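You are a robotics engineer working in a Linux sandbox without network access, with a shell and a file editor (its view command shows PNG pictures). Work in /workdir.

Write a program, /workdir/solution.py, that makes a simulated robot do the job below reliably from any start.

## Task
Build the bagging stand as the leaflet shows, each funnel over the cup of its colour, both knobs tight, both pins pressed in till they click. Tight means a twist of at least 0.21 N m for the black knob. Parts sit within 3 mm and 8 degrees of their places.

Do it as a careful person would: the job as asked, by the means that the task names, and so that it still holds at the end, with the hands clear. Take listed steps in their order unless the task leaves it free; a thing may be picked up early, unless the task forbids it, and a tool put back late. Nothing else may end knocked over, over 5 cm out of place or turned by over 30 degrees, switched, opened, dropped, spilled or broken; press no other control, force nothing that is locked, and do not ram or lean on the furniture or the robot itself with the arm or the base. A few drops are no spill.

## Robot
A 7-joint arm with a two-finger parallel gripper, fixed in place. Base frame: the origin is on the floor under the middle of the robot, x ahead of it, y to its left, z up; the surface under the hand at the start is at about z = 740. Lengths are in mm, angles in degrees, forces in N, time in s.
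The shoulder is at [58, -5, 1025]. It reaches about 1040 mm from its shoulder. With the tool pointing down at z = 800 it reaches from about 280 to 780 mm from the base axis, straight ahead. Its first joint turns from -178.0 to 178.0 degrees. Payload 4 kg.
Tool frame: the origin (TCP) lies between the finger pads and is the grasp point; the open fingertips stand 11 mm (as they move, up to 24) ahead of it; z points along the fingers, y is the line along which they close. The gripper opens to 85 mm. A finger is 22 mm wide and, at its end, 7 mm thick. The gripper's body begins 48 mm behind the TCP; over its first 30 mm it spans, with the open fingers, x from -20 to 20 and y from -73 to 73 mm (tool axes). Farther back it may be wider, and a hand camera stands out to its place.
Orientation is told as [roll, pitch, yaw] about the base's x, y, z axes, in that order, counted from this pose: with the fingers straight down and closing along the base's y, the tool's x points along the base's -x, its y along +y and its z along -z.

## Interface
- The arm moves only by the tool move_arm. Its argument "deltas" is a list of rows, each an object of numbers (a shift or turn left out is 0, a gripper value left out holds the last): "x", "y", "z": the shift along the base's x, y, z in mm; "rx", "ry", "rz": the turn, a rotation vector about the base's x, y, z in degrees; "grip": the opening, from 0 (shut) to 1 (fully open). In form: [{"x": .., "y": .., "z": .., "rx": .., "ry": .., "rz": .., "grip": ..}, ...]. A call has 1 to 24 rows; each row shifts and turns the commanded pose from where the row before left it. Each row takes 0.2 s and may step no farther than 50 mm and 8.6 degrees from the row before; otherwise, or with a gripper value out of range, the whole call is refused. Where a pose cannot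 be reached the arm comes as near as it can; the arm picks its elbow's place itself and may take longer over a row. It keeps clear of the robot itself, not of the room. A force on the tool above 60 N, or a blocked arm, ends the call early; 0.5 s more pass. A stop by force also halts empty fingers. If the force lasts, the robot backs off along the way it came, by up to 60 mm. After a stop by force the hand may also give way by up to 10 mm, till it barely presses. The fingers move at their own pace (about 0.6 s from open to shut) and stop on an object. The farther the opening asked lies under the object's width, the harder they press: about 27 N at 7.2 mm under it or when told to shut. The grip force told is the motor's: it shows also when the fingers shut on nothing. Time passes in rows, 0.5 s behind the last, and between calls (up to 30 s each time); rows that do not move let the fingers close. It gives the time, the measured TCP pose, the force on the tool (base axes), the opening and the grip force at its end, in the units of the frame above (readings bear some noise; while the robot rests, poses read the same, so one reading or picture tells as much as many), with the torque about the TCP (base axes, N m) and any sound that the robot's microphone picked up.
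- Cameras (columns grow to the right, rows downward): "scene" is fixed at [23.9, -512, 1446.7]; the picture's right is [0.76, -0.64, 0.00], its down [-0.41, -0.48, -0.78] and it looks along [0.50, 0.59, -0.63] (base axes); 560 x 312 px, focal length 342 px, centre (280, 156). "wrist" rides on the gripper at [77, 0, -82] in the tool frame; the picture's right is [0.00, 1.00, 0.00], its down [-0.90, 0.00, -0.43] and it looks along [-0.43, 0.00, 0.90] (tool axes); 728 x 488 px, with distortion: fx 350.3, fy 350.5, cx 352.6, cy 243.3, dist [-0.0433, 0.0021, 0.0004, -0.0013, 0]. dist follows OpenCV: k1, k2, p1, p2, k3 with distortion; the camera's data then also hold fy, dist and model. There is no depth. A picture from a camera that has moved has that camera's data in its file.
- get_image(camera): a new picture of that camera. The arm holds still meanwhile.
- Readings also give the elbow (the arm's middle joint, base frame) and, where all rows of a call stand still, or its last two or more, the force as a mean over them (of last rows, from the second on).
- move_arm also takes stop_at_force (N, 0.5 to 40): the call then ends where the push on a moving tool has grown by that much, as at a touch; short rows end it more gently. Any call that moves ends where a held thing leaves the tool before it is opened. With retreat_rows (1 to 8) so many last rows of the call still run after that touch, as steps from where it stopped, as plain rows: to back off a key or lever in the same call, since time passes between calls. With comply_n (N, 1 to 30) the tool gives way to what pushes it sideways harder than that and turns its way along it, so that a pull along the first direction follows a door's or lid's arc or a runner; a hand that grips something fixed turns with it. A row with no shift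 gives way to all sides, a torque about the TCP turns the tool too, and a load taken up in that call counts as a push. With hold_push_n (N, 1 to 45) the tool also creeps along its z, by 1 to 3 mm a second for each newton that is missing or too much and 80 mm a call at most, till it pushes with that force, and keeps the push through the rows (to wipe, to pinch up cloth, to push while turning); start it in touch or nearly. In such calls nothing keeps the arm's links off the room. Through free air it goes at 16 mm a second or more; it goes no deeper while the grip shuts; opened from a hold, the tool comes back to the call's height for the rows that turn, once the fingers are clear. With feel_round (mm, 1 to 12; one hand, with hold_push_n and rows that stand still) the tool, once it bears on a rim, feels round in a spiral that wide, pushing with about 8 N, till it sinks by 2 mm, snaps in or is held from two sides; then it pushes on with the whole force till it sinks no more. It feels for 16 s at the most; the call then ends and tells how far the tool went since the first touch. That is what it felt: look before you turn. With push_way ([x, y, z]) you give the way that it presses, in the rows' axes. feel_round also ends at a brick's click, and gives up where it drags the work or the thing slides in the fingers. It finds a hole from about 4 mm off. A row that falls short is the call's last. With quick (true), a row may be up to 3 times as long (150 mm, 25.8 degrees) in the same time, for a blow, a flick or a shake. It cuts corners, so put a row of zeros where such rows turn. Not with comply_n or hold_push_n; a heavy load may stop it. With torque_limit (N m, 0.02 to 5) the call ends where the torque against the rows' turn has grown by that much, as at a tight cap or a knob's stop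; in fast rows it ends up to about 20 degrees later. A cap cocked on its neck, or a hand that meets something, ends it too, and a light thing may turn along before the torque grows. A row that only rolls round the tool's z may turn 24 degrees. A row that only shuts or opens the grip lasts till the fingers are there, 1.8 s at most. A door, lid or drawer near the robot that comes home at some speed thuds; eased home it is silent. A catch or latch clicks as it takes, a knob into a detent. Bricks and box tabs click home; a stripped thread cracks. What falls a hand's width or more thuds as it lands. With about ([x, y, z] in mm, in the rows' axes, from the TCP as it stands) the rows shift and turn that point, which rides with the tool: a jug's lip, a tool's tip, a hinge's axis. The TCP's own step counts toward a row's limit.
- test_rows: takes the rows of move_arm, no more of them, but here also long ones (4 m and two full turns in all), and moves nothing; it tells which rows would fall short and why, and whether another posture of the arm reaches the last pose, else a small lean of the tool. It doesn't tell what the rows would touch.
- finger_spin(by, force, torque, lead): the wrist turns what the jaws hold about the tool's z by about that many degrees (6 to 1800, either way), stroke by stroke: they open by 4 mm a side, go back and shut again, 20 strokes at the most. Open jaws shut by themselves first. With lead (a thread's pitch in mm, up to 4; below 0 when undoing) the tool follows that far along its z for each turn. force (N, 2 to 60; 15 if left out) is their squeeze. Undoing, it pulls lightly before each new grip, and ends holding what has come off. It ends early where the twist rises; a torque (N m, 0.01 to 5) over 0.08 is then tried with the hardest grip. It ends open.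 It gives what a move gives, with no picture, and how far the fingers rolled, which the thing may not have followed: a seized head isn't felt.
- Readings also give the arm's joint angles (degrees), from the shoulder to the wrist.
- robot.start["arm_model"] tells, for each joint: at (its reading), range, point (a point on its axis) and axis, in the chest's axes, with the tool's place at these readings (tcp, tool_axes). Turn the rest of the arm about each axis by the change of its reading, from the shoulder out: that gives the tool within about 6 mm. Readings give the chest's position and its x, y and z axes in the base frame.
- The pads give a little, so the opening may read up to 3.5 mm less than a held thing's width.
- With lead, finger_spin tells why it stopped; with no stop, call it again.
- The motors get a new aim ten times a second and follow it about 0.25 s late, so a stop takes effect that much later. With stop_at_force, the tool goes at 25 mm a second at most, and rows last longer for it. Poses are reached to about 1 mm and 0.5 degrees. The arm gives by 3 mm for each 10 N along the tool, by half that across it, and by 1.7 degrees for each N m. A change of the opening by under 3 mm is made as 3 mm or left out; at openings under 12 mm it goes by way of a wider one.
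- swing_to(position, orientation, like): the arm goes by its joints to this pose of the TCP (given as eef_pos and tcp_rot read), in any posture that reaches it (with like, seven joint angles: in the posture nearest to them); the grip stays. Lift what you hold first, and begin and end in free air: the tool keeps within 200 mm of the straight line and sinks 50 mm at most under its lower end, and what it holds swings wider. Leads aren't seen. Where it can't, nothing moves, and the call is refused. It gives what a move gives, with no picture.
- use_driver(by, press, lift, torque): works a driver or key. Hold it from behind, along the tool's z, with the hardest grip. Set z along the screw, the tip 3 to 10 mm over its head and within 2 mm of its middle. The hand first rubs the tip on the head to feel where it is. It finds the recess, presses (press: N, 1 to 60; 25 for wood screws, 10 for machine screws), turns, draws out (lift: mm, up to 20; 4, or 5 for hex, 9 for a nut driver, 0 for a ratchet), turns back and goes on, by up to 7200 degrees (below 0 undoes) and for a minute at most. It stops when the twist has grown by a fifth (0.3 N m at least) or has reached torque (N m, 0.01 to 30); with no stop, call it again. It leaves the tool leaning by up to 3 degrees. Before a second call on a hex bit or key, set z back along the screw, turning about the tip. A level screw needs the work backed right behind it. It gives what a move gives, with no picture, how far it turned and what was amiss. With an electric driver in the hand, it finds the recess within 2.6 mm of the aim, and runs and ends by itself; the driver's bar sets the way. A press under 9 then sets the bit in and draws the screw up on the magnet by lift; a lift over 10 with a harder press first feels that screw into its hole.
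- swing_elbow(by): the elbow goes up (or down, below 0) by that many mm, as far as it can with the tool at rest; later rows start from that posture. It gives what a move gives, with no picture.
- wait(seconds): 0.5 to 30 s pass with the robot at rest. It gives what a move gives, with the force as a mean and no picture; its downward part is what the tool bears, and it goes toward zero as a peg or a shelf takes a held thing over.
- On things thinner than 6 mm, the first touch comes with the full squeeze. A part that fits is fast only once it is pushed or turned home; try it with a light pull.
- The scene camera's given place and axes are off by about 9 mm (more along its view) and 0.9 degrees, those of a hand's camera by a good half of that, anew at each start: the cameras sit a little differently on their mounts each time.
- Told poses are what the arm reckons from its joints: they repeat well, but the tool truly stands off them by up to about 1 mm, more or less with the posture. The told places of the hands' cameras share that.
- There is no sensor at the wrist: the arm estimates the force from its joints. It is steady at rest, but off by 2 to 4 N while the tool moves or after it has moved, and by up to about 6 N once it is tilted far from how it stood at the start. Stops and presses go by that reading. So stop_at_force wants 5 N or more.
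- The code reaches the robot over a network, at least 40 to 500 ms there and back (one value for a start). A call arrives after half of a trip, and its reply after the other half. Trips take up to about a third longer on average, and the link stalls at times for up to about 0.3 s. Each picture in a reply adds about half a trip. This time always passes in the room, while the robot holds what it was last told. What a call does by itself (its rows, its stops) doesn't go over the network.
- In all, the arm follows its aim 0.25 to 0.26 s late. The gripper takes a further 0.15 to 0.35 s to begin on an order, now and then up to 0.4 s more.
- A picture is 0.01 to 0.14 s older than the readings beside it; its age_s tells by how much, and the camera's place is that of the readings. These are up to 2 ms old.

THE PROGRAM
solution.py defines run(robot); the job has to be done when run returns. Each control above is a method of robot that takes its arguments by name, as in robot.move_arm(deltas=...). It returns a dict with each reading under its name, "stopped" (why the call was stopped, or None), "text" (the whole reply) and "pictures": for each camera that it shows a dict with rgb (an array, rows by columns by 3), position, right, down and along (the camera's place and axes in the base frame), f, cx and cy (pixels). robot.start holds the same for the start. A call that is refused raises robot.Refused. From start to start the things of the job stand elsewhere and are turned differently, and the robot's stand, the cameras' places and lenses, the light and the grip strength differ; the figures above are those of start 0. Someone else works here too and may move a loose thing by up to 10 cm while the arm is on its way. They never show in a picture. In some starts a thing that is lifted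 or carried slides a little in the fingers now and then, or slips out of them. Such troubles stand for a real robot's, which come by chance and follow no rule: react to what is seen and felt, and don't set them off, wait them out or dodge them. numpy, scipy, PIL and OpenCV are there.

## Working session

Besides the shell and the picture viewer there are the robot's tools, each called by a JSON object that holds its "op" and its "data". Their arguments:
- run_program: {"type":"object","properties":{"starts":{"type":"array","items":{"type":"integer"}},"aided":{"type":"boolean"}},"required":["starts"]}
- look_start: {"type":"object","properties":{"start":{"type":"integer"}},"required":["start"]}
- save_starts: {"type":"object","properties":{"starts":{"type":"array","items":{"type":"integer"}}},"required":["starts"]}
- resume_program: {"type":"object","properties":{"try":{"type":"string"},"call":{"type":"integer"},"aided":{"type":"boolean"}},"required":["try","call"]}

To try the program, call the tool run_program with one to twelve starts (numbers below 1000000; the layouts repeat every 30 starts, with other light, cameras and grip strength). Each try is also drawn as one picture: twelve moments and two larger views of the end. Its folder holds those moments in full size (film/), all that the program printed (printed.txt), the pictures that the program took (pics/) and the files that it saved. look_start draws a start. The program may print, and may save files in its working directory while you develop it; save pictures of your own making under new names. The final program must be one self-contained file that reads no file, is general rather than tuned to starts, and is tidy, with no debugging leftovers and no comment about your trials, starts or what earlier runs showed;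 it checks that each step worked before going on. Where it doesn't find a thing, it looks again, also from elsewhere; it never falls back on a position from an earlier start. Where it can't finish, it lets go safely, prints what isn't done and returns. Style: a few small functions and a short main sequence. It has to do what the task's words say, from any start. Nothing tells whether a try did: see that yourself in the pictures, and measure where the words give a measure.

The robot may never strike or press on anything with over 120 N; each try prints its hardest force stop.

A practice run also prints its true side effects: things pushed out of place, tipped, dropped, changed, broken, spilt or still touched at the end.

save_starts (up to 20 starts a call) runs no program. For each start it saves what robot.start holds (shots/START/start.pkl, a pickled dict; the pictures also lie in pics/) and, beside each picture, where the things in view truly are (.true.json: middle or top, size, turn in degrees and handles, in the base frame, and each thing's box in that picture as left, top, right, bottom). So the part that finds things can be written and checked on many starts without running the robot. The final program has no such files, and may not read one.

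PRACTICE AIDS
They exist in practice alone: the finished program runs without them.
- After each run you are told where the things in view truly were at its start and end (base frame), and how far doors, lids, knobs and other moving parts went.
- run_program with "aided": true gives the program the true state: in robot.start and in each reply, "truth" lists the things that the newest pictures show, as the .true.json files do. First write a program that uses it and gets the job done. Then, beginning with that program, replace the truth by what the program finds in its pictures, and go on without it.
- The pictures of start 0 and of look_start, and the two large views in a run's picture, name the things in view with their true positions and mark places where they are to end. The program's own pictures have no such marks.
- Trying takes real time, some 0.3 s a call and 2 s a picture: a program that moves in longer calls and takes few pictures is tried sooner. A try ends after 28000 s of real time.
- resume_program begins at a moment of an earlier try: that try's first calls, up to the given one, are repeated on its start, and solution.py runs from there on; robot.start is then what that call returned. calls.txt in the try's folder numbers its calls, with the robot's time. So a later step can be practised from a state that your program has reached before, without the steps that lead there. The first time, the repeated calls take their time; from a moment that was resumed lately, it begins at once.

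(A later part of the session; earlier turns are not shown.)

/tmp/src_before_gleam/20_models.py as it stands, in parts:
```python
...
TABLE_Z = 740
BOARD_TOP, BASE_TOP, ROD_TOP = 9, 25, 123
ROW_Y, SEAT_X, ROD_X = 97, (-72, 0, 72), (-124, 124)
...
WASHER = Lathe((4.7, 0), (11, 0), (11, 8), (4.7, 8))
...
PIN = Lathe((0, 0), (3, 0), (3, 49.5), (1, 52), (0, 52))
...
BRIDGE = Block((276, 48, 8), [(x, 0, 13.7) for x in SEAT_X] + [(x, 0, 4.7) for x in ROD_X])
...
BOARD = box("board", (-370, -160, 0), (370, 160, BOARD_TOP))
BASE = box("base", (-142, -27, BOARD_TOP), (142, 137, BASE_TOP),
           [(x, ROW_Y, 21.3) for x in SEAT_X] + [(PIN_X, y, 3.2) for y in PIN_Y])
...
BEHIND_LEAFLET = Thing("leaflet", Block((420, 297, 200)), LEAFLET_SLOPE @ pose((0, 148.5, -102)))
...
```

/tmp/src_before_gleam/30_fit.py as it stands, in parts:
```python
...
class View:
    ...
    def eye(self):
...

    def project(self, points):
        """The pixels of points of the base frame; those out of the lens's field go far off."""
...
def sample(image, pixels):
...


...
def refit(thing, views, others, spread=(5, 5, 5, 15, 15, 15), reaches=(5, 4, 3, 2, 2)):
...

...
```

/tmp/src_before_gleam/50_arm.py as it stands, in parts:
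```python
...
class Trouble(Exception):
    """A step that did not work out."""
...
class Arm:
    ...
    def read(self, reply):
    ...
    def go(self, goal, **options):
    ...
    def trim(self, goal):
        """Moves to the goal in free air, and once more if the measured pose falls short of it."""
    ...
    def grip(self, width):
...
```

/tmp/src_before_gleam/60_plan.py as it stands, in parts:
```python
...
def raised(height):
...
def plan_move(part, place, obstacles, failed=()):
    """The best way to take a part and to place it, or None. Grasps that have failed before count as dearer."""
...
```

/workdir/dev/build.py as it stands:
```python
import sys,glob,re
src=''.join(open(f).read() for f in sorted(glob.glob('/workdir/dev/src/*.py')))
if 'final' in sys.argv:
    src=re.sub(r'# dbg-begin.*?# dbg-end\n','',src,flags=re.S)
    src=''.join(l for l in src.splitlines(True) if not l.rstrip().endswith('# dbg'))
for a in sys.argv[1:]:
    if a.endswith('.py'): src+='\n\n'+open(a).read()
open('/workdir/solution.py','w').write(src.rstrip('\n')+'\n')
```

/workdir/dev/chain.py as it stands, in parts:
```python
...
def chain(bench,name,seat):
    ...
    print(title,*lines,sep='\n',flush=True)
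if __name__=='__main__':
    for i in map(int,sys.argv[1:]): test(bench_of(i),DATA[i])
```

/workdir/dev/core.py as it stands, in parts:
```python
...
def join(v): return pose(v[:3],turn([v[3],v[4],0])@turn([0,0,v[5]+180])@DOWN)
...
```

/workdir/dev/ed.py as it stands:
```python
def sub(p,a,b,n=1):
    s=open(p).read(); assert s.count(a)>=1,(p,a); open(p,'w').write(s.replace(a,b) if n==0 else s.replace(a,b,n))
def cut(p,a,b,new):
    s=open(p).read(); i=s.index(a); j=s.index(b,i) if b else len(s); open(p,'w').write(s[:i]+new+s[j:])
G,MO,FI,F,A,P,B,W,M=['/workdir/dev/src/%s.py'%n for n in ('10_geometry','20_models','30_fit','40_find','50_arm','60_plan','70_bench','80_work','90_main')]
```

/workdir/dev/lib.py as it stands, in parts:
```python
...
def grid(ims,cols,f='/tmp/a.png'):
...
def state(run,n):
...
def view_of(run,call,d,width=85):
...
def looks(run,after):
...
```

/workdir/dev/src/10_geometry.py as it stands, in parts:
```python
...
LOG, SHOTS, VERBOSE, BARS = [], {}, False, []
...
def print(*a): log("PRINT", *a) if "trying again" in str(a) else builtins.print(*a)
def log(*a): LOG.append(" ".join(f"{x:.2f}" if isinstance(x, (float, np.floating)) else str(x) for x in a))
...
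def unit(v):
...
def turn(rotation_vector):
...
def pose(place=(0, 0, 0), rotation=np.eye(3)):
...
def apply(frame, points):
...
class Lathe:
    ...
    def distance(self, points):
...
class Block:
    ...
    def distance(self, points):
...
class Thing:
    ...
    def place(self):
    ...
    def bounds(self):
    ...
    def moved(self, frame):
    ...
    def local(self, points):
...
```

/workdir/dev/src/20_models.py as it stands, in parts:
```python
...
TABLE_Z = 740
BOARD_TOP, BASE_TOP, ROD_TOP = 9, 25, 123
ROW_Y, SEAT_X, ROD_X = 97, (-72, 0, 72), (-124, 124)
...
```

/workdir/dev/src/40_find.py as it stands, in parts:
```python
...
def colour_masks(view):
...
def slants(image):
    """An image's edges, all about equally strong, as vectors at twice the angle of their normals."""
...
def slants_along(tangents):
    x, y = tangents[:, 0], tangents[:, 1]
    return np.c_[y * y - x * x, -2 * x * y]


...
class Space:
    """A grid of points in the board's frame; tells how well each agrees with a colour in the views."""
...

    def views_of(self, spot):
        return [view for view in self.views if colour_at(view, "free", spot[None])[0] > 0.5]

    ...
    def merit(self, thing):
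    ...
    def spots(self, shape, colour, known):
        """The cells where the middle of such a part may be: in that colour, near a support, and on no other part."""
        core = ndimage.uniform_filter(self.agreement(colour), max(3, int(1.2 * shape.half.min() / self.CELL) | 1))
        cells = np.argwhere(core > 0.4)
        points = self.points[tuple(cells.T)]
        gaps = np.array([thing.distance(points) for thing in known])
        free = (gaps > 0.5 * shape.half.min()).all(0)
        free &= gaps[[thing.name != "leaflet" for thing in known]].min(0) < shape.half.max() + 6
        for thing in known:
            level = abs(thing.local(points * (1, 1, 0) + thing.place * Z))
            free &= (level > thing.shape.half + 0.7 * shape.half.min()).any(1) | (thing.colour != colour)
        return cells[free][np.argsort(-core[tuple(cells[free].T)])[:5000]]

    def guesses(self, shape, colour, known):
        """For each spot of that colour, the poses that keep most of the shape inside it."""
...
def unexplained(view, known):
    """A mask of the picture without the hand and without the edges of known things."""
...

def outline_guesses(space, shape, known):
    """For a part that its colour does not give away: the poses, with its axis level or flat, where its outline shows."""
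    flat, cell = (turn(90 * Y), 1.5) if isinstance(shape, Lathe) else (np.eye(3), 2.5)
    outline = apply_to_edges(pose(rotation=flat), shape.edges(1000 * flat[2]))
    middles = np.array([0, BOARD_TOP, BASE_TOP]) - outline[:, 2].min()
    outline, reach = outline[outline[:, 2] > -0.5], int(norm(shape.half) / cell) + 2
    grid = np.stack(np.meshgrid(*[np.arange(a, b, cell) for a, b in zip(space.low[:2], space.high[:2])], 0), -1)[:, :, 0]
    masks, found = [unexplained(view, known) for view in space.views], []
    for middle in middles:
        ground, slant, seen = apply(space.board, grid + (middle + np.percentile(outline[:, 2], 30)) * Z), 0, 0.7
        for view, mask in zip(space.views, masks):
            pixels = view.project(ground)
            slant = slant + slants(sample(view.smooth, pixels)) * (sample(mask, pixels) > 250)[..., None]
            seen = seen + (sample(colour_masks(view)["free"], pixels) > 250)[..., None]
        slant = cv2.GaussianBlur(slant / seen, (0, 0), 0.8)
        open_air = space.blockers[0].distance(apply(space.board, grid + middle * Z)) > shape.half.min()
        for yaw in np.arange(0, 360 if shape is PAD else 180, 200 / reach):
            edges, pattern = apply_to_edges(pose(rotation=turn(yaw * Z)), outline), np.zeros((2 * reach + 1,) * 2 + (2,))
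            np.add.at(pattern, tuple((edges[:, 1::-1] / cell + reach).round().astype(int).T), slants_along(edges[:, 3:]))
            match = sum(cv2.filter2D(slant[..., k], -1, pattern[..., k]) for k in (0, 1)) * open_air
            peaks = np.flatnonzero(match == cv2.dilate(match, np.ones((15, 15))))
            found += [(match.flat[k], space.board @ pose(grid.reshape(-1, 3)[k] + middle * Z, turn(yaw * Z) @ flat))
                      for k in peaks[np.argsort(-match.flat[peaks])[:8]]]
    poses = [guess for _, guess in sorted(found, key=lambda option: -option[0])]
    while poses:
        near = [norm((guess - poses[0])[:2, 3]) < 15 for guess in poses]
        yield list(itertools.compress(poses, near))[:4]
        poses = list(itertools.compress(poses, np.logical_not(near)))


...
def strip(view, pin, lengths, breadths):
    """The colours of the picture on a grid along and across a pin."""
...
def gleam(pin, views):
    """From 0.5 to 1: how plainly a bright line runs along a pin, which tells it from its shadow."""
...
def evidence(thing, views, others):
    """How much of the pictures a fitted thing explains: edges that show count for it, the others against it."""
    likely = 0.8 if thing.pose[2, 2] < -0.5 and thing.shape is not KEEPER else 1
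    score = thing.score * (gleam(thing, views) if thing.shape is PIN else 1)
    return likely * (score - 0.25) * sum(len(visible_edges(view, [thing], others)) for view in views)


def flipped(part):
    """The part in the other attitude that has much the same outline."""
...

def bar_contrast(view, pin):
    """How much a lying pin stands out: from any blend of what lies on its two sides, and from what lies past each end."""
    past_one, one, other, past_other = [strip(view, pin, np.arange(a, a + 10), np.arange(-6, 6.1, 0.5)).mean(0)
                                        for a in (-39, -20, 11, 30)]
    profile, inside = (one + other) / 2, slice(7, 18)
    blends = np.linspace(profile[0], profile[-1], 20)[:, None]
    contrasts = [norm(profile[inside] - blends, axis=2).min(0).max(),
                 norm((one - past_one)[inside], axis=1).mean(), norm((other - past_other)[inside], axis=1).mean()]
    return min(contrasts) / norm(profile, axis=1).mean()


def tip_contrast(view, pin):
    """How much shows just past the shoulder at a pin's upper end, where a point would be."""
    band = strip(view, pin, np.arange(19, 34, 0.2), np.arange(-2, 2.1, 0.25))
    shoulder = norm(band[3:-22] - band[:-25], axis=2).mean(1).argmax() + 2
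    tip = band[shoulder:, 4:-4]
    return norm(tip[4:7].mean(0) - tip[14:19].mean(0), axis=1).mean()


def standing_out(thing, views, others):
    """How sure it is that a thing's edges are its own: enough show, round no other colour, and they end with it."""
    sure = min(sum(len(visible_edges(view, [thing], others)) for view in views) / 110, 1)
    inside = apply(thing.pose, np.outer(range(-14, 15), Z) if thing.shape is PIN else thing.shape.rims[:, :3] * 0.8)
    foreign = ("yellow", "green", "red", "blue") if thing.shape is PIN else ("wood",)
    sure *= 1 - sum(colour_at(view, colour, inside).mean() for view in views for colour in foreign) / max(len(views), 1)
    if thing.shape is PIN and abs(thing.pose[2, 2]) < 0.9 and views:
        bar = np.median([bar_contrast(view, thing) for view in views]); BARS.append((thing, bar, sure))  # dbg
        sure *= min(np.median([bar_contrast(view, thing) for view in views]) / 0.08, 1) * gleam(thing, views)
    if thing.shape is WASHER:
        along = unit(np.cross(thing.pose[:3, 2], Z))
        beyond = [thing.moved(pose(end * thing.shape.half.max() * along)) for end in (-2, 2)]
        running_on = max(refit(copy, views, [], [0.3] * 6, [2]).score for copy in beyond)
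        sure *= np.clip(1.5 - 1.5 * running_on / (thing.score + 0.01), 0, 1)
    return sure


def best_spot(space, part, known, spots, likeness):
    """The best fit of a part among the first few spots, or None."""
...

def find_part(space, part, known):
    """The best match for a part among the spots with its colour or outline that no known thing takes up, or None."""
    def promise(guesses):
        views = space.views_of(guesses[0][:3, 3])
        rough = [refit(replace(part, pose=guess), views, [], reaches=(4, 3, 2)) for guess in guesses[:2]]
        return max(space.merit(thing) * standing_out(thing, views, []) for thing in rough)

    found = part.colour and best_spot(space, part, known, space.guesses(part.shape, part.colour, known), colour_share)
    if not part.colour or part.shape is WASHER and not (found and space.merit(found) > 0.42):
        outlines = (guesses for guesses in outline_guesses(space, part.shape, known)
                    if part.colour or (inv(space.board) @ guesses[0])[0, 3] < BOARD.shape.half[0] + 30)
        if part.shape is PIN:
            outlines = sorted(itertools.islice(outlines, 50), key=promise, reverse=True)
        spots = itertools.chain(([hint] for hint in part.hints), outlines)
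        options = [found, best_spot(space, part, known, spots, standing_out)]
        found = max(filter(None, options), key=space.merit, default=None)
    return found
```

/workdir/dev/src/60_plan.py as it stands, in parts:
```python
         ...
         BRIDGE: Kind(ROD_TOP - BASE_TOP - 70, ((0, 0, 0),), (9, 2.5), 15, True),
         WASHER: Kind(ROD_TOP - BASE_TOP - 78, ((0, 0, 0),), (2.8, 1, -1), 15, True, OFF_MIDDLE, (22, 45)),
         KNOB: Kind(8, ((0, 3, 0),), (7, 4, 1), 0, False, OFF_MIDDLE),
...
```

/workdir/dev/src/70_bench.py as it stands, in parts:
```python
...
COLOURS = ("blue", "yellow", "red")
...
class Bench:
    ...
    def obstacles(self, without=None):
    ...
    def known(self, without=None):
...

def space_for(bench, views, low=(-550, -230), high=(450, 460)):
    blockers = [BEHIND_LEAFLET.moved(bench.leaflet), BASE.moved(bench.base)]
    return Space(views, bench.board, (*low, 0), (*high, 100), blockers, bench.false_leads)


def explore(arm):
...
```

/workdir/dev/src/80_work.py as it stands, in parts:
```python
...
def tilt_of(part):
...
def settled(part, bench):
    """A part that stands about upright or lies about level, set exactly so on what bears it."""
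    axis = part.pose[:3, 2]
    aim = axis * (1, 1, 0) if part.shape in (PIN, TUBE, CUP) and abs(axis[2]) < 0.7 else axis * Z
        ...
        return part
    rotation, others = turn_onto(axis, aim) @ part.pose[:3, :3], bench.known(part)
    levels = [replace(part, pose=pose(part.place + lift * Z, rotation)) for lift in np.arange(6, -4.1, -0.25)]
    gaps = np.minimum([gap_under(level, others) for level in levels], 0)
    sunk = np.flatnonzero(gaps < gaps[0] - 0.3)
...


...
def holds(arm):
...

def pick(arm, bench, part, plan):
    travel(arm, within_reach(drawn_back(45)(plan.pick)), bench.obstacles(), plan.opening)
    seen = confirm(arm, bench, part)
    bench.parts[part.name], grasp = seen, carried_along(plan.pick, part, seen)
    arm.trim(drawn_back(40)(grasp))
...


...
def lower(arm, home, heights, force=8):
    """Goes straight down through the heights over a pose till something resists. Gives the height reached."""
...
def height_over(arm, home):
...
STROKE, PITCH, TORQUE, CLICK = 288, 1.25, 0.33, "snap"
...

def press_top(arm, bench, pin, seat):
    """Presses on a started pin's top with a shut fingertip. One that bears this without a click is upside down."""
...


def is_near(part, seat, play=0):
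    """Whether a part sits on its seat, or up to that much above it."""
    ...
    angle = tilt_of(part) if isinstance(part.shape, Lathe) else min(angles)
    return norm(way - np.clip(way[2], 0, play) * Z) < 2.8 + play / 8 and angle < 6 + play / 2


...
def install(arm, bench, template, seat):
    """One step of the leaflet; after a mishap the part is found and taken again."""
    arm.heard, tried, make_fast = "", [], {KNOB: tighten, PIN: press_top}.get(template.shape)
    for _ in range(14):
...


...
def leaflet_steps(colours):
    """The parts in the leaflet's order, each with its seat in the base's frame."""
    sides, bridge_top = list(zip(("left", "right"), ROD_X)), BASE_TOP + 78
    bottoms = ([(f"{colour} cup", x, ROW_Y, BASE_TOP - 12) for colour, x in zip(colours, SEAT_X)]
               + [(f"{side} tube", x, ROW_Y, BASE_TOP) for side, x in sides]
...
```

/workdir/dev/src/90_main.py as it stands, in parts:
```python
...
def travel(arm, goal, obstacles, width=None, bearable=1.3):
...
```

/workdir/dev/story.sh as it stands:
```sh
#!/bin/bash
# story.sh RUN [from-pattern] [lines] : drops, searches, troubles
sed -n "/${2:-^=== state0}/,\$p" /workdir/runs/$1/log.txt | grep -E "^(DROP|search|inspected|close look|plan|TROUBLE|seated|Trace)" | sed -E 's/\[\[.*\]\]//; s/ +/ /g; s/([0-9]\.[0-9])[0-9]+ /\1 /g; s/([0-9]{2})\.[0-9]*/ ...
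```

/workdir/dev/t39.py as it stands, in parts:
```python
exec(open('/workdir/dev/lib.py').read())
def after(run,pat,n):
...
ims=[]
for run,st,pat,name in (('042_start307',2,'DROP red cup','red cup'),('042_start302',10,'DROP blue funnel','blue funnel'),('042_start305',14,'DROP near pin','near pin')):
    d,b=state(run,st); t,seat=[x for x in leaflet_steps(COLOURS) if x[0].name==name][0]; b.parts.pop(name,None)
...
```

View /tmp/a.png

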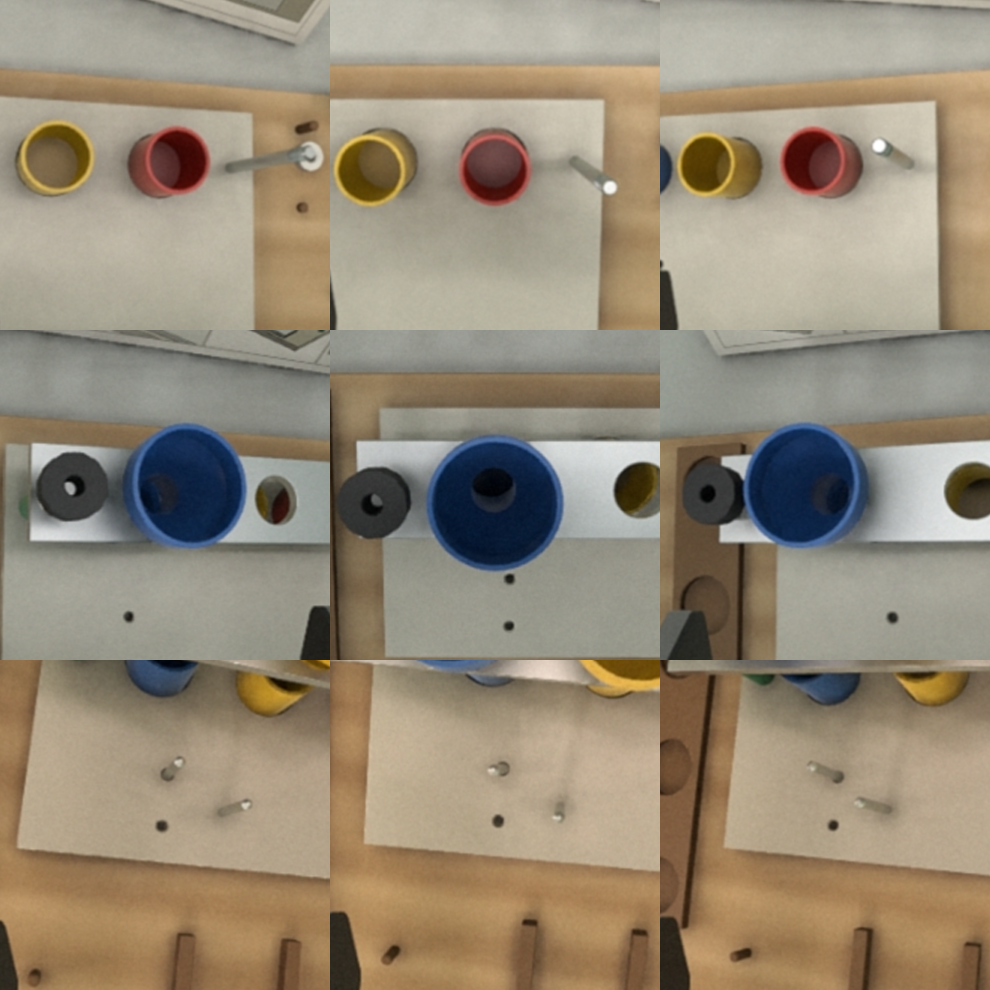

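```bash
cd /workdir && cat > /tmp/e.py <<'EOF'
exec(open('/workdir/dev/ed.py').read())
# hints are always tried
cut(F,'def find_part(',None,'''def find_part(space, part, known):
    """The best match for a part: at its hints, or where its colour or outline shows and no known thing is. Or None."""
    def promise(guesses):
        views = space.views_of(guesses[0][:3, 3])
        rough = [refit(replace(part, pose=guess), views, [], reaches=(4, 3, 2)) for guess in guesses[:2]]
        return max(space.merit(thing) * standing_out(thing, views, []) for thing in rough)

    hinted, found = [[hint] for hint in part.hints if space.holds(hint[:3, 3])], None
    if part.colour:
        spots = itertools.chain(space.guesses(part.shape, part.colour, known), hinted)
        found = best_spot(space, part, known, spots, colour_share)
    if not part.colour or part.shape is WASHER and not (found and space.merit(found) > 0.42):
        outlines = (guesses for guesses in outline_guesses(space, part.shape, known)
                    if part.colour or (inv(space.board) @ guesses[0])[0, 3] < BOARD.shape.half[0] + 30)
        if part.shape is PIN:
            outlines = sorted([*itertools.islice(outlines, 50), *upright_guesses(space, known)], key=promise, reverse=True)
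        options = [found, best_spot(space, part, known, itertools.chain(hinted, outlines), standing_out)]
        found = max(filter(None, options), key=space.merit, default=None)
    return found
''')
sub(F,'''        spots = itertools.chain(space.guesses(part.shape, part.colour, known), hinted)
''','''        spots = [*itertools.islice(space.guesses(part.shape, part.colour, known), 10 - len(hinted)), *hinted]
''')
sub(F,'''    def views_of(self, spot):''','''    def holds(self, point):
        inside = apply(inv(self.board), point)
        return (self.low < inside).all() and (inside < self.high).all()

    def floor(self, cell):
        """A level grid over it, in the board's frame."""
        x, y = np.meshgrid(*[np.arange(a, b, cell) for a, b in zip(self.low[:2], self.high[:2])])
        return np.stack([x, y, 0 * x], -1)

    def views_of(self, spot):''')
sub(F,'''    grid = np.stack(np.meshgrid(*[np.arange(a, b, cell) for a, b in zip(space.low[:2], space.high[:2])], 0), -1)[:, :, 0]
    masks, found = [unexplained(view, known) for view in space.views], []
''','''    grid, masks, found = space.floor(cell), [unexplained(view, known) for view in space.views], []
''')
sub(F,'''    middles = np.array([0, BOARD_TOP, BASE_TOP]) - outline[:, 2].min()
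''','''    middles = np.array([top for top in (0, BOARD_TOP, BASE_TOP, BRIDGE_TOP) if top < space.high[2]]) - outline[:, 2].min()
''')
sub(F,'''        open_air = space.blockers[0].distance(apply(space.board, grid + middle * Z)) > shape.half.min()
''','''        open_air = space.blockers[0].distance(apply(space.board, grid + middle * Z)) > shape.half.min()
        if middle > BRIDGE_TOP:
            open_air &= (abs(grid - ROW_Y * Y) < BRIDGE.half).all(-1)
''')
sub(F,'''            peaks = np.flatnonzero(match == cv2.dilate(match, np.ones((15, 15))))
            found += [(match.flat[k], space.board @ pose(grid.reshape(-1, 3)[k] + middle * Z, turn(yaw * Z) @ flat))
                      for k in peaks[np.argsort(-match.flat[peaks])[:8]]]
''','''            found += [(match.flat[k], space.board @ pose(grid.reshape(-1, 3)[k] + middle * Z, turn(yaw * Z) @ flat))
                      for k in peaks(match)]
''')
sub(F,'''def outline_guesses(''','''def peaks(match):
    """The flat indices of a map's highest few peaks."""
    found = np.flatnonzero((match == cv2.dilate(match, np.ones((15, 15)))) & (match > 0))
    return found[np.argsort(-match.flat[found])[:8]]


def upright_guesses(space, known):
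    """The poses in which the flanks of a pin that stands on the base, the board or the table show."""
    feet, match, seen = space.floor(1.5), 0, 0.7
    for support in (BOARD, BASE):
        feet[(abs(support.local(feet)) < support.shape.half)[..., :2].all(-1), 2] = support.bounds[1][2]
    feet = apply(space.board, feet)
    for view in space.views:
        slant = cv2.GaussianBlur(slants(view.smooth) * (unexplained(view, known) > 250)[..., None], (0, 0), 2)
        foot, top = view.project(feet), view.project(feet + 50 * Z)
        flanks = sum(sample(slant, foot + share * (top - foot)) for share in np.linspace(0.1, 0.9, 7))
        match = match + (flanks * slants_along(unit(top - foot))).sum(-1)
        seen = seen + (sample(colour_masks(view)["free"], foot) > 250)
    return [[pose(feet.reshape(-1, 3)[k] + PIN.half[2] * Z)] for k in peaks(match / seen)]


def outline_guesses(''')
sub(F,'''    x, y = tangents[:, 0], tangents[:, 1]
    return np.c_[y * y - x * x, -2 * x * y]''','''    x, y = tangents[..., 0], tangents[..., 1]
    return np.stack([y * y - x * x, -2 * x * y], -1)''')
sub(F,'''            free &= (level > thing.shape.half + 0.7 * shape.half.min()).any(1) | (thing.colour != colour)
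''','''            apart = (level > thing.shape.half + 0.7 * shape.half.min()).any(1) | (abs(points - thing.place)[:, 2] > 70)
            free &= apart | (thing.colour != colour)
''')
cut(F,'def bar_contrast(','def tip_contrast(','''def bar_contrast(view, pin):
    """How much a pin stands out: from any blend of what lies on its two sides and, if it lies, from what is past its ends."""
    past_one, one, other, past_other = [strip(view, pin, np.arange(a, a + 10), np.arange(-6, 6.1, 0.5)).mean(0)
                                        for a in (-39, -20, 11, 30)]
    profile, inside = (one + other) / 2, slice(7, 18)
    blends = np.linspace(profile[0], profile[-1], 20)[:, None]
    contrasts = [norm(profile[inside] - blends, axis=2).min(0).max()]
    if abs(pin.pose[2, 2]) < 0.9:
        contrasts += [norm((one - past_one)[inside], axis=1).mean(), norm((other - past_other)[inside], axis=1).mean()]
    return min(contrasts) / (norm(profile, axis=1).mean() + 1)


''')
sub(F,'''    if thing.shape is PIN and abs(thing.pose[2, 2]) < 0.9 and views:''','''    if thing.shape is PIN and views:''')
sub(F,'''        sure *= min(np.median([bar_contrast(view, thing) for view in views]) / 0.08, 1) * gleam(thing, views)
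''','''        sure *= min(np.median([bar_contrast(view, thing) for view in views]) / 0.08, 1)
        sure *= gleam(thing, views) if abs(thing.pose[2, 2]) < 0.9 else 1
''')
sub(F,'''(gleam(thing, views) if thing.shape is PIN else 1)''','''(gleam(thing, views) if thing.shape is PIN else 1)''')
sub(MO,'BOARD_TOP, BASE_TOP, ROD_TOP = 9, 25, 123','BOARD_TOP, BASE_TOP, BRIDGE_TOP, ROD_TOP = 9, 25, 103, 123')
sub(M,'''    sides, bridge_top = list(zip(("left", "right"), ROD_X)), BASE_TOP + 78
''','''    sides = list(zip(("left", "right"), ROD_X))
''')
sub(M,'bridge_top','BRIDGE_TOP',0)
sub(P,'ROD_TOP - BASE_TOP - 78','ROD_TOP - BRIDGE_TOP')
sub(B,'''def space_for(bench, views, low=(-550, -230), high=(450, 460)):
    blockers = [BEHIND_LEAFLET.moved(bench.leaflet), BASE.moved(bench.base)]
    return Space(views, bench.board, (*low, 0), (*high, 100), blockers, bench.false_leads)''','''def space_for(bench, views, low=(-550, -230), high=(450, 460)):
    """The room in which parts may lie; it takes in the top of the stand once the bridge is up there."""
    blockers = [BEHIND_LEAFLET.moved(bench.leaflet), BASE.moved(bench.base)]
    blockers += [part for part in bench.parts.values() if part.shape is BRIDGE and part.place[2] > TABLE_Z + 90]
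    return Space(views, bench.board, (*low, 0), (*high, 150 if len(blockers) > 2 else 102), blockers, bench.false_leads)''')
# pins: press again by the grip
cut(W,'def press_top(','def is_near(','''def press_again(arm, bench, pin, seat):
    """Grips a started pin anew and presses it down till it clicks. One that bears this without a click is upside down."""
    if CLICK in arm.heard:
        return True
    home = replace(pin, pose=bench.base @ seat, checked=True)
    plan = plan_move(home, lambda grasp: (0, grasp.tool), bench.obstacles(pin))
    if not plan:
        raise Trouble(f"found no way to press the {pin.name}")
    travel(arm, raised(50)(plan.pick), bench.obstacles(), plan.opening)
    arm.trim(raised(45)(plan.pick))
    for height in (9, 3):
        arm.go(raised(max(height_over(arm, plan.pick), height))(plan.pick))
        lower(arm, plan.pick, range(height + 32, height - 1, -4))
        arm.grip(0)
        gripped = abs(arm.width - plan.grasp.width) < 2
        lower(arm, plan.pick, range(height, -12, -1), 24)
        log("pressed again", gripped, arm.heard, height_over(arm, plan.pick))  # dbg
        arm.grip(plan.opening)
        if CLICK in arm.heard or not gripped:
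            break
    arm.go(raised(50)(plan.pick))
    if gripped and CLICK not in arm.heard:
        bench.parts[pin.name] = flipped(home)
        raise Trouble(f"the {pin.name} does not click and is taken to be upside down")
    return CLICK in arm.heard


''')
sub(W,'PIN: press_top','PIN: press_again')
sub(W,'np.clip(way[2], 0, play) * Z','np.clip(way[2], -play / 2, play) * Z')
sub(W,'''    pick(arm, bench, part, plan)
    if direct:''','''    pick(arm, bench, part, plan)
    arm.heard = ""
    if direct:''')
sub(W,'''    levels = [replace(part, pose=pose(part.place + lift * Z, rotation)) for lift in np.arange(6, -4.1, -0.25)]
''','''    lifts = np.arange(16, -16.1, -0.25) if part.shape is PIN and aim[2] else np.arange(6, -4.1, -0.25)
    levels = [replace(part, pose=pose(part.place + lift * Z, rotation)) for lift in lifts]
''')
EOF
python /tmp/e.py && cat > dev/t40.py <<'EOF'
exec(open('/workdir/dev/lib.py').read())
import sys
def redo(run,st,pat,name,skip=0,n=3,kind='search',verbose=False):
    global VERBOSE
    d,b=state(run,st); t,seat=[x for x in leaflet_steps(COLOURS) if x[0].name==name][0]; b.parts.pop(name,None)
    t=replace(t,hints=([] if t.pose is None else [b.board@t.pose])+[b.base@seat])
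    V=[view_of(run,c,d) for c in looks(run,pat)[skip:skip+n]]
    if n<=5:
        rays=[(v.eye,v.camera[:3,2]) for v in V[:3]]; Am=sum(np.eye(3)-np.outer(a,a) for e,a in rays); spot=np.linalg.solve(Am,sum((np.eye(3)-np.outer(a,a))@e for e,a in rays))
        mid=apply(inv(b.board),spot)[:2]; m=175 if kind=='search' else 60; space=space_for(b,V,mid-m,mid+m)
    else: space=space_for(b,V)
    VERBOSE=verbose; LOG.clear(); t0=time.time(); f=find_part(space,t,b.known())
    if verbose: builtins.print('\n'.join(LOG))
    builtins.print(run,name,kind,n,f and (round(float(f.score),2),apply(inv(b.board),f.place).round(),round(tilt_of(f))),round(time.time()-t0),'s',flush=True); return f,V,b
if __name__=='__main__' and len(sys.argv)==1:
    redo('042_start307',2,'DROP red cup','red cup'); redo('042_start307',2,'DROP red cup','red cup',3,kind='inspect')
    redo('042_start302',10,'DROP blue funnel','blue funnel'); redo('042_start302',10,'DROP blue funnel','blue funnel',3,11)
    redo('042_start305',14,'DROP near pin','near pin',verbose=True); redo('042_start305',14,'DROP near pin','near pin',3,11,verbose=True)
    redo('042_start300',13,'DROP far pin','far pin'); redo('042_start300',13,'DROP far pin','far pin',3,kind='inspect')
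EOF
python dev/t40.py 2>&1 | cut -c1-120
```

```text
python3.13: can't open file '/workdir/dev/t40.py':Traceback (most recent call last):
  File "/tmp/e.py", line 103, in <module>
    sub(M,'''    sides, bridge_top = list(zip(("left", "right"), ROD_X)), BASE_TOP + 78
    ~~~^^^^^^^^^^^^^^^^^^^^^^^^^^^^^^^^^^^^^^^^^^^^^^^^^^^^^^^^^^^^^^^^^^^^^^^^^^^^^^^^
    ''','''    sides = list(zip(("left", "right"), ROD_X))
    ^^^^^^^^^^^^^^^^^^^^^^^^^^^^^^^^^^^^^^^^^^^^^^^^^^^^^^
    ''')
    ^^^^
  File "<string>", line 2, in sub
AssertionError: ('/workdir/dev/src/90_main.py', '    sides, bridge_top = list(zip(("left", "right"), ROD_X)), BASE_TOP + 78\n')
```

```bash
cd /workdir && grep -l "def leaflet_steps" dev/src/*.py && python - <<'EOF'
s=open('/tmp/e.py').read(); i=s.index("sub(M,'''    sides, bridge_top")
rest=s[i:].replace("sub(M,","sub(W,")
exec(open('/workdir/dev/ed.py').read()); exec(rest)
EOF
cat > dev/t40.py <<'EOF'
exec(open('/workdir/dev/lib.py').read())
import sys
def redo(run,st,pat,name,skip=0,n=3,kind='search',verbose=False):
    global VERBOSE
    d,b=state(run,st); t,seat=[x for x in leaflet_steps(COLOURS) if x[0].name==name][0]; b.parts.pop(name,None)
    t=replace(t,hints=([] if t.pose is None else [b.board@t.pose])+[b.base@seat])
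    V=[view_of(run,c,d) for c in looks(run,pat)[skip:skip+n]]
    if n<=5:
        rays=[(v.eye,v.camera[:3,2]) for v in V[:3]]; Am=sum(np.eye(3)-np.outer(a,a) for e,a in rays); spot=np.linalg.solve(Am,sum((np.eye(3)-np.outer(a,a))@e for e,a in rays))
        mid=apply(inv(b.board),spot)[:2]; m=175 if kind=='search' else 60; space=space_for(b,V,mid-m,mid+m)
    else: space=space_for(b,V)
    VERBOSE=verbose; LOG.clear(); t0=time.time(); f=find_part(space,t,b.known())
    if verbose: builtins.print('\n'.join(LOG))
    builtins.print(run,name,kind,n,f and (round(float(f.score),2),apply(inv(b.board),f.place).round(),round(tilt_of(f))),round(time.time()-t0),'s',flush=True); return f,V,b
if __name__=='__main__' and len(sys.argv)==1 and 't40' in sys.argv[0]:
    redo('042_start307',2,'DROP red cup','red cup'); redo('042_start307',2,'DROP red cup','red cup',3,kind='inspect')
    redo('042_start302',10,'DROP blue funnel','blue funnel'); redo('042_start302',10,'DROP blue funnel','blue funnel',3,11)
    redo('042_start305',14,'DROP near pin','near pin',verbose=True); redo('042_start305',14,'DROP near pin','near pin',3,11,verbose=True)
    redo('042_start300',13,'DROP far pin','far pin'); redo('042_start300',13,'DROP far pin','far pin',3,kind='inspect')
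EOF
python dev/t40.py 2>&1 | cut -c1-120
```

```text
dev/src/80_work.py
042_start307 red cup search 3 (0.43, array([72., 97., 39.]), 1) 1 s
042_start307 red cup inspect 3 (0.47, array([72., 97., 39.]), 0) 1 s
042_start302 blue funnel search 3 (0.74, array([-73.,  99., 113.]), 0) 1 s
042_start302 blue funnel search 11 (0.61, array([-73.,  99., 111.]), 0) 7 s
   spot 0.00 0.86 [-62.09  -2.09   0.9 ] 174.17
   spot 0.85 0.85 [-23.22   8.9   53.43] 0.11
042_start305 near pin search 3 (0.85, array([-23.,   9.,  53.]), 0) 3 s
   spot 0.51 0.51 [332.12 129.62  39.62] 171.87
   spot 0.01 0.45 [-62.48  -2.98   9.31] 169.75
   spot 0.74 0.74 [-23.05   8.95  51.89] 0.41
042_start305 near pin search 11 (0.74, array([-23.,   9.,  52.]), 0) 10 s
042_start300 far pin search 3 (0.77, array([-60.,  29.,  49.]), 2) 3 s
042_start300 far pin inspect 3 (0.65, array([-60.,  28.,  46.]), 2) 2 s
```

```bash
cd /workdir; echo "dict(fast=True, drops=0.3)" > options.txt && python dev/build.py && python -c "import solution"
```

```text
(no output)
```

{"op": "run_program", "data": {"starts": [303,306,308,314], "aided": true}}

```text
start 303: the program ran to its end; ended at 1668 s after 1103 calls; force stops 0; side effects: none; picture: runs/043_start303/film.png
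truly, at the start (base frame, mm): funnel bridge middle [339.0, 240.0, 765.0], turned -45.0 degrees; blue catch cup middle [190.0, 278.0, 770.0], turned -48.0 degrees; blue stand funnel middle [338.0, 662.0, 770.0], turned -139.0 degrees; yellow catch cup middle [350.0, 541.0, 777.0], turned -45.0 degrees; yellow stand funnel middle [123.0, 373.0, 779.0], turned -130.0 degrees; red catch cup middle [223.0, 414.0, 777.0], turned -45.0 degrees; red stand funnel middle [20.0, 523.0, 761.0], turned 43.0 degrees; spacer tube middle [762.0, 325.0, 775.0], turned -114.0 degrees; thick washer middle [665.0, 166.0, 753.0], turned 106.0 degrees; spacer tube middle [853.0, 275.0, 775.0], turned -176.0 degrees; thick washer middle [721.0, 117.0, 753.0], turned 57.0 degrees; bag pad middle [516.0, 50.0, 762.0], turned -45.0 degrees; brass keeper bar middle [636.0, 33.0, 755.0], turned 124.0 degrees; black knob middle [744.0, 262.0, 749.0], turned 5.0 degrees; black knob middle [513.0, 163.0, 758.0], turned 59.0 degrees; bag pin middle [706.0, 199.0, 777.0], turned -45.0 degrees
truly, at the end (base frame, mm): funnel bridge middle [479.0, 379.0, 839.0], turned -45.0 degrees; blue catch cup middle [429.0, 431.0, 779.0], turned -157.0 degrees; blue stand funnel middle [338.0, 662.0, 770.0], turned -139.0 degrees; yellow catch cup middle [479.0, 380.0, 779.0], turned -56.0 degrees; yellow stand funnel middle [123.0, 373.0, 779.0], turned -130.0 degrees; red stand funnel middle [20.0, 523.0, 761.0], turned 43.0 degrees; thick washer middle [392.0, 467.0, 847.0], turned 78.0 degrees; spacer tube middle [391.0, 468.0, 800.0], turned -131.0 degrees; bag pad middle [516.0, 50.0, 762.0], turned -45.0 degrees; black knob middle [391.0, 467.0, 867.0], turned 175.0 degrees; bagging stand work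 board middle [410.0, 311.0, 755.0], turned -45.0 degrees; stand base middle [449.0, 350.0, 806.0], turned -45.0 degrees
Stopped: the right knob could not be fitted. Not fitted: right knob, blue funnel, yellow funnel, red funnel, far pin, near pin, pad, keeper.

start 306: the program ran to its end; ended at 1059 s after 572 calls; force stops 0; side effects: none; picture: runs/043_start306/film.png
truly, at the start (base frame, mm): funnel bridge middle [269.0, 311.0, 765.0], turned -45.0 degrees; blue catch cup middle [216.0, 548.0, 777.0], turned -45.0 degrees; blue stand funnel middle [242.0, 767.0, 770.0], turned -69.0 degrees; yellow catch cup middle [291.0, 707.0, 766.0], turned -44.0 degrees; yellow stand funnel middle [13.0, 611.0, 761.0], turned -64.0 degrees; red catch cup middle [261.0, 208.0, 770.0], turned 173.0 degrees; red stand funnel middle [63.0, 442.0, 779.0], turned 156.0 degrees; spacer tube middle [650.0, 357.0, 749.0], turned -47.0 degrees; thick washer middle [678.0, 206.0, 753.0], turned -26.0 degrees; spacer tube middle [683.0, 326.0, 749.0], turned 135.0 degrees; thick washer middle [465.0, 493.0, 749.0], turned -37.0 degrees; bag pad middle [445.0, 120.0, 762.0], turned -45.0 degrees; brass keeper bar middle [564.0, 117.0, 755.0], turned -23.0 degrees; black knob middle [776.0, 392.0, 749.0], turned -139.0 degrees; black knob middle [512.0, 146.0, 758.0], turned -153.0 degrees; bag pin middle [635.0, 270.0, 777.0], turned -45.0 degrees
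truly, at the end (base frame, mm): funnel bridge middle [409.0, 451.0, 839.0], turned -45.0 degrees; blue catch cup middle [357.0, 502.0, 779.0], turned -17.0 degrees; blue stand funnel middle [357.0, 503.0, 853.0], turned -62.0 degrees; yellow catch cup middle [408.0, 450.0, 779.0], turned -64.0 degrees; yellow stand funnel middle [409.0, 452.0, 853.0], turned -93.0 degrees; red catch cup middle [460.0, 400.0, 779.0], turned -15.0 degrees; red stand funnel middle [459.0, 400.0, 853.0], turned 67.0 degrees; spacer tube middle [496.0, 364.0, 800.0], turned 46.0 degrees; thick washer middle [320.0, 539.0, 847.0], turned 90.0 degrees; spacer tube middle [321.0, 539.0, 800.0], turned 174.0 degrees; thick washer middle [496.0, 363.0, 847.0], turned 176.0 degrees; bag pad middle [347.0, 391.0, 770.0], turned -45.0 degrees; brass keeper bar middle [305.0, 433.0, 782.0], turned -45.0 degrees; black knob middle [496.0, 363.0, 867.0], turned 128.0 degrees; black knob middle [320.0, 538.0, 867.0], turned 158.0 degrees; bag pin middle [316.0, 444.0, 779.0], turned -17.0 degrees
The stand is built.

start 308: the program ran to its end; ended at 949 s after 777 calls; force stops 0; side effects: bs cup blue on the floor; picture: runs/043_start308/film.png
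truly, at the start (base frame, mm): funnel bridge middle [360.0, 130.0, 765.0], turned -90.0 degrees; blue catch cup middle [341.0, 548.0, 760.0], turned 12.0 degrees; blue stand funnel middle [661.0, 468.0, 770.0], turned 129.0 degrees; yellow catch cup middle [580.0, 335.0, 777.0], turned -90.0 degrees; yellow stand funnel middle [483.0, 388.0, 779.0], turned -106.0 degrees; red catch cup middle [309.0, 336.0, 775.0], turned 133.0 degrees; red stand funnel middle [501.0, 548.0, 761.0], turned 122.0 degrees; spacer tube middle [607.0, -37.0, 784.0], turned 110.0 degrees; thick washer middle [735.0, -242.0, 744.0], turned 45.0 degrees; spacer tube middle [538.0, -137.0, 784.0], turned 109.0 degrees; thick washer middle [727.0, -131.0, 744.0], turned 14.0 degrees; bag pad middle [350.0, -130.0, 762.0], turned -90.0 degrees; brass keeper bar middle [454.0, -255.0, 751.0], turned 54.0 degrees; black knob middle [556.0, -44.0, 758.0], turned -7.0 degrees; black knob middle [418.0, -142.0, 758.0], turned -98.0 degrees; bag pin middle [590.0, -158.0, 777.0], turned -90.0 degrees
truly, at the end (base frame, mm): funnel bridge middle [360.0, 130.0, 765.0], turned -90.0 degrees; blue catch cup middle [138.0, 289.0, 26.0], turned -46.0 degrees; blue stand funnel middle [661.0, 468.0, 770.0], turned 129.0 degrees; yellow catch cup middle [580.0, 335.0, 777.0], turned -90.0 degrees; yellow stand funnel middle [483.0, 388.0, 779.0], turned -106.0 degrees; red catch cup middle [309.0, 336.0, 775.0], turned 133.0 degrees; red stand funnel middle [501.0, 548.0, 761.0], turned 122.0 degrees; spacer tube middle [607.0, -37.0, 784.0], turned 110.0 degrees; spacer tube middle [538.0, -137.0, 784.0], turned 109.0 degrees; bag pad middle [350.0, -130.0, 762.0], turned -90.0 degrees; brass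 keeper bar middle [454.0, -255.0, 751.0], turned 54.0 degrees; black knob middle [556.0, -44.0, 758.0], turned -7.0 degrees; black knob middle [418.0, -142.0, 758.0], turned -98.0 degrees
Stopped: the blue cup could not be fitted. Not fitted: blue cup, yellow cup, red cup, left tube, right tube, bridge, left washer, right washer, left knob, right knob, blue funnel, yellow funnel, red funnel, far pin, near pin, pad, keeper.

start 314: the program ran to its end; ended at 1382 s after 943 calls; force stops 0; side effects: none; picture: runs/043_start314/film.png
truly, at the start (base frame, mm): funnel bridge middle [304.0, 276.0, 765.0], turned -45.0 degrees; blue catch cup middle [251.0, 513.0, 777.0], turned -45.0 degrees; blue stand funnel middle [228.0, 764.0, 761.0], turned -168.0 degrees; yellow catch cup middle [315.0, 576.0, 777.0], turned -45.0 degrees; yellow stand funnel middle [106.0, 467.0, 780.0], turned -60.0 degrees; red catch cup middle [149.0, 377.0, 775.0], turned -159.0 degrees; red stand funnel middle [146.0, 624.0, 779.0], turned -128.0 degrees; spacer tube middle [681.0, 152.0, 784.0], turned 82.0 degrees; thick washer middle [696.0, 258.0, 750.0], turned -151.0 degrees; spacer tube middle [614.0, 201.0, 784.0], turned -6.0 degrees; thick washer middle [609.0, 319.0, 753.0], turned -46.0 degrees; bag pad middle [481.0, 85.0, 762.0], turned -45.0 degrees; brass keeper bar middle [622.0, 56.0, 750.0], turned 136.0 degrees; black knob middle [767.0, 217.0, 754.0], turned 133.0 degrees; black knob middle [513.0, 190.0, 758.0], turned 173.0 degrees; bag pin middle [670.0, 235.0, 777.0], turned -45.0 degrees
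truly, at the end (base frame, mm): funnel bridge middle [444.0, 416.0, 839.0], turned -45.0 degrees; blue catch cup middle [393.0, 467.0, 779.0], turned -16.0 degrees; blue stand funnel middle [228.0, 764.0, 761.0], turned -168.0 degrees; yellow catch cup middle [444.0, 415.0, 779.0], turned -69.0 degrees; yellow stand funnel middle [107.0, 467.0, 780.0], turned -60.0 degrees; red catch cup middle [495.0, 365.0, 779.0], turned 107.0 degrees; red stand funnel middle [146.0, 624.0, 779.0], turned -128.0 degrees; spacer tube middle [356.0, 503.0, 800.0], turned 133.0 degrees; thick washer middle [356.0, 504.0, 847.0], turned -168.0 degrees; spacer tube middle [532.0, 328.0, 800.0], turned 7.0 degrees; thick washer middle [532.0, 328.0, 847.0], turned -30.0 degrees; bag pad middle [481.0, 85.0, 762.0], turned -45.0 degrees; brass keeper bar middle [622.0, 56.0, 750.0], turned 135.0 degrees; black knob middle [356.0, 503.0, 867.0], turned 96.0 degrees; stand base middle [414.0, 386.0, 806.0], turned -45.0 degrees; bagging stand work board middle [375.0, 347.0, 755.0], turned -45.0 degrees
Stopped: the right knob could not be fitted. Not fitted: right knob, blue funnel, yellow funnel, red funnel, far pin, near pin, pad, keeper.
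```

```bash
cd /workdir; for s in 303 306 308 314; do echo "== $s"; grep -E "^DROP" runs/043_start$s/log.txt | cut -c1-60 | tr '\n' ';'; grep -c ^TROUBLE runs/043_start$s/log.txt; done; dev/story.sh 043_start303 "^=== state9" 14; echo; dev/story.sh 043_start314 "^=== state9" 14; echo;  dev/story.sh 043_start308 "^=== state0" 10; python - <<'EOF'
exec(open('/workdir/dev/lib.py').read())
ims=[]
for run in ('043_start303','043_start314'):
    d,b=state(run,9); L=looks(run,'DROP right knob')
    for c in L[:3]: ims.append(cv2.resize(view_of(run,c,d).rgb[...,::-1],None,fx=.55,fy=.55,interpolation=cv2.INTER_AREA))
grid(ims,3)
EOF
```

```text
== 303
DROP blue cup [276.73 333.11 868.72];DROP left knob [388.95 467.96 894.45];19
== 306
DROP red cup [349.29 295.22 870.25];DROP right washer [381.33 442.62 870.32];DROP right knob [463.69 374.83 887.71];DROP red funnel [378.65 406.98 928.06];DROP keeper [306.33 429.8  853.65];6
== 308
DROP blue cup [373.57 435.34 860.55];14
== 314
DROP right washer [607.83 318.53 853.02];DROP right knob [733.39 228.38 877.89];15
plan right knob False 0.7 46  12 12
TROUBLE slip
search right knob 3 0.0 [124 107 104]
search right knob 11 0.1 [-301 -59 19]
search right knob 11 0.2 [-86 -223 16]
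inspected 0.2 [-70 -255 13] 56 | truth [210 287 114] tilt 0
TROUBLE the right knob is not where it seemed to be 
search right knob 3 0.0 [123 109 102]
search right knob 11 0.2 [-301 -59 20 ]
search right knob 11 0.1 [-177 -218 16]
inspected 0.1 [-300 -59 18] 6.9 | truth [235 -13 108] tilt 0
TROUBLE the right knob is not where it seemed to be 
search right knob 3 0.0 [124 100 115]
search right knob 11 0.1 [-303 119 26]

inspected 0.7 [369 185 13] 89 | truth [-0.2 -0. -0. ] tilt 90
plan right knob False 6.4 46  13 15
DROP right knob [733 228 877]
TROUBLE dropped on purpose 
search right knob 3 0.0 [506 160 9.58]
search right knob 11 0.1 [-10 -232 20]
search right knob 11 0.2 [-152 -212 17]
inspected 0.2 [-116 -235 12] 82 | truth [230 240 114] tilt 0
TROUBLE the right knob is not where it seemed to be 
search right knob 3 0.1 [504 159 12]
search right knob 11 0.1 [-10 -232 20]
search right knob 11 0.2 [-299 121 22]
inspected 0.1 [-300 120 19] 9.2 | truth [108 -141 107] tilt 0
TROUBLE the right knob is not where it seemed to be 

inspected 0.6 [-417 -119 19] 89 | truth [0.4 0.2 0.3] tilt 90
plan blue cup False 4.2 57  14 12
DROP blue cup [373 435 860]
TROUBLE dropped on purpose 
search blue cup 3
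search blue cup 11 0.0 [-371 225 2.09]
search blue cup 11 0.0 [-359 227 15]
TROUBLE the blue cup was not found 
search blue cup 3
search blue cup 11 0.0 [-368 230 2.97]Traceback (most recent call last):
  File "<stdin>", line 4, in <module>
  File "<string>", line 56, in looks
IndexError: list index out of range
```

View /tmp/a.png

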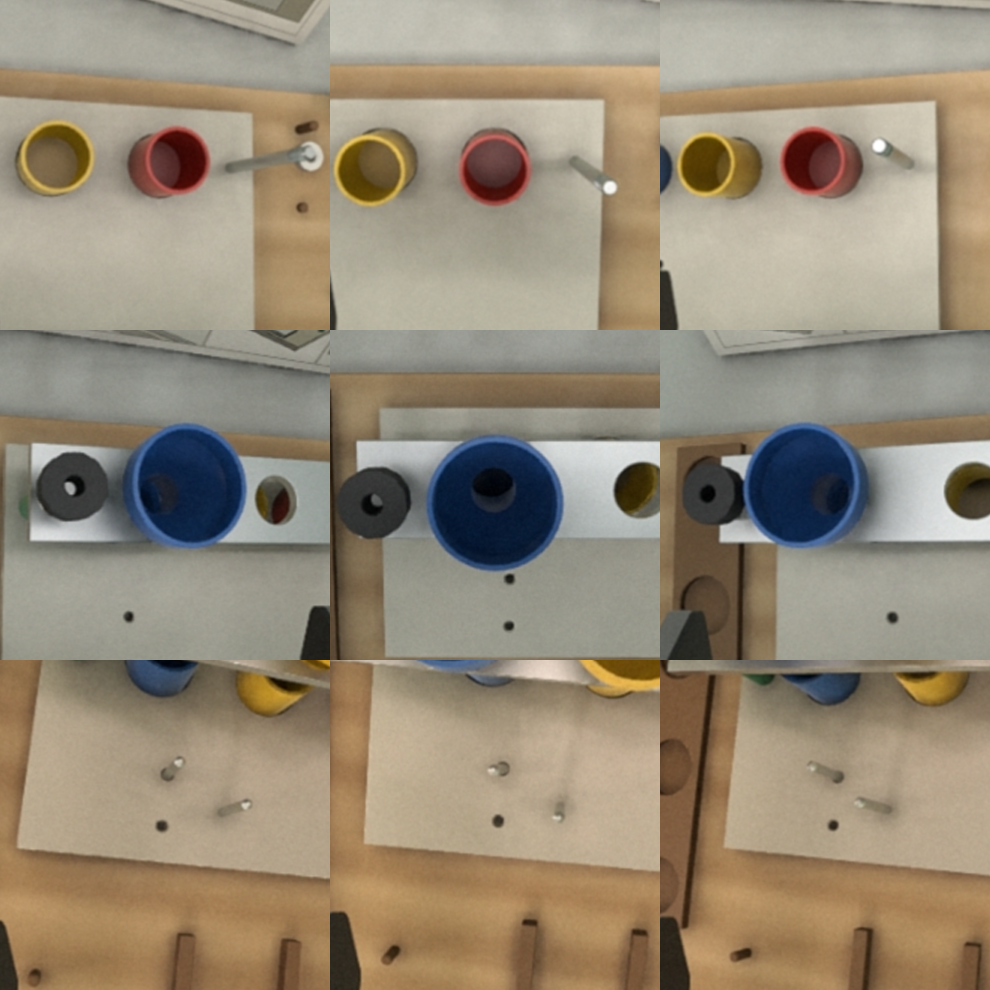

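```bash
cd /workdir && awk '/^=== state9/,/^search/' runs/043_start303/log.txt | grep -v -E '^swung|^board|^base' | sed -E 's/ +/ /g; s/^(#[0-9]+ \[[^]]*\]) \[[^]]*\]/\1/' | cut -c1-140 | head -18; python - <<'EOF'
exec(open('/workdir/dev/lib.py').read())
ims=[]
for run,pat in (('043_start303','=== state9'),('043_start314','DROP right knob')):
    d,b=state(run,9); L=looks(run,pat); L=L[1:] if 'state' in pat else L
    for c in (L[0],L[2],L[8]): ims.append(cv2.resize(view_of(run,c,d).rgb[...,::-1],None,fx=.58,fy=.58,interpolation=cv2.INTER_AREA))
    f=sorted(_g.glob(f'runs/{run}/film/*.png'))[-1]; builtins.print(f)
for run in ('043_start303','043_start314','043_start308'):
    im=cv2.imread(f'runs/{run}/film.png')[620:980,:640]; ims.append(cv2.resize(im,(422,237),interpolation=cv2.INTER_AREA))
grid(ims,3)
EOF
```

```text
=== state9 at call 388 time 705.60 real 930
plan right knob False 0.72 46 leans 12.00 12.01
#389 [732.2 256.4 808.7] [1.4 1.9 1.6] 45.50 t=710/934 
#390 look
confirm right knob 0.76 [-0.25 -0. 0.03] 0.16 | truth [ 0.4 -0. 0.4] tilt 0
#391 [732.5 256.9 803.3] [0.3 2.9 1.7] 45.50 t=711/935 
#392 [732.7 258.5 807.7] [0. 2.5 0.4] 45.50 t=712/935 
#393 [741.4 261.1 767.5] [-1. 0.1 1.7] 45.50 t=715/937 
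#394 [741.3 261.1 768.3] [-0.9 0.2 0.9] 29.20 t=716/938 
#395 [740.8 261.1 793. ] [-1. 1.1 -0.1] 29.20 t=718/939 
#396 [518.8 258.9 917.9] [0.3 2.6 1.8] 0.00 t=720/944 stopped in row 10: the held thing left the tool; the command thud
PRINT stopped on the way: stopped in row 10: the held thing left the tool; the commanded pose is now the measured one; trying again
TROUBLE stopped on the way: stopped in row 10: the held thing left the tool; the commanded pose is now the measured one 
#397 [518.8 259. 917.9] [0.4 2.7 2. ] 36.80 t=722/949 
#398 [518.5 258.6 956.7] [1.4 1.5 0.1] 36.80 t=723/951 
#399 [442.2 297.8 985.3] [1.2 2. 2.2] 85.20 t=725/951 
#400 look
#401 [514.2 258.3 987.7] [-2.9 1.6 -0.1] 85.20 t=726/953 
runs/043_start303/film/11_1668s.png
runs/043_start314/film/11_1382s.png
```

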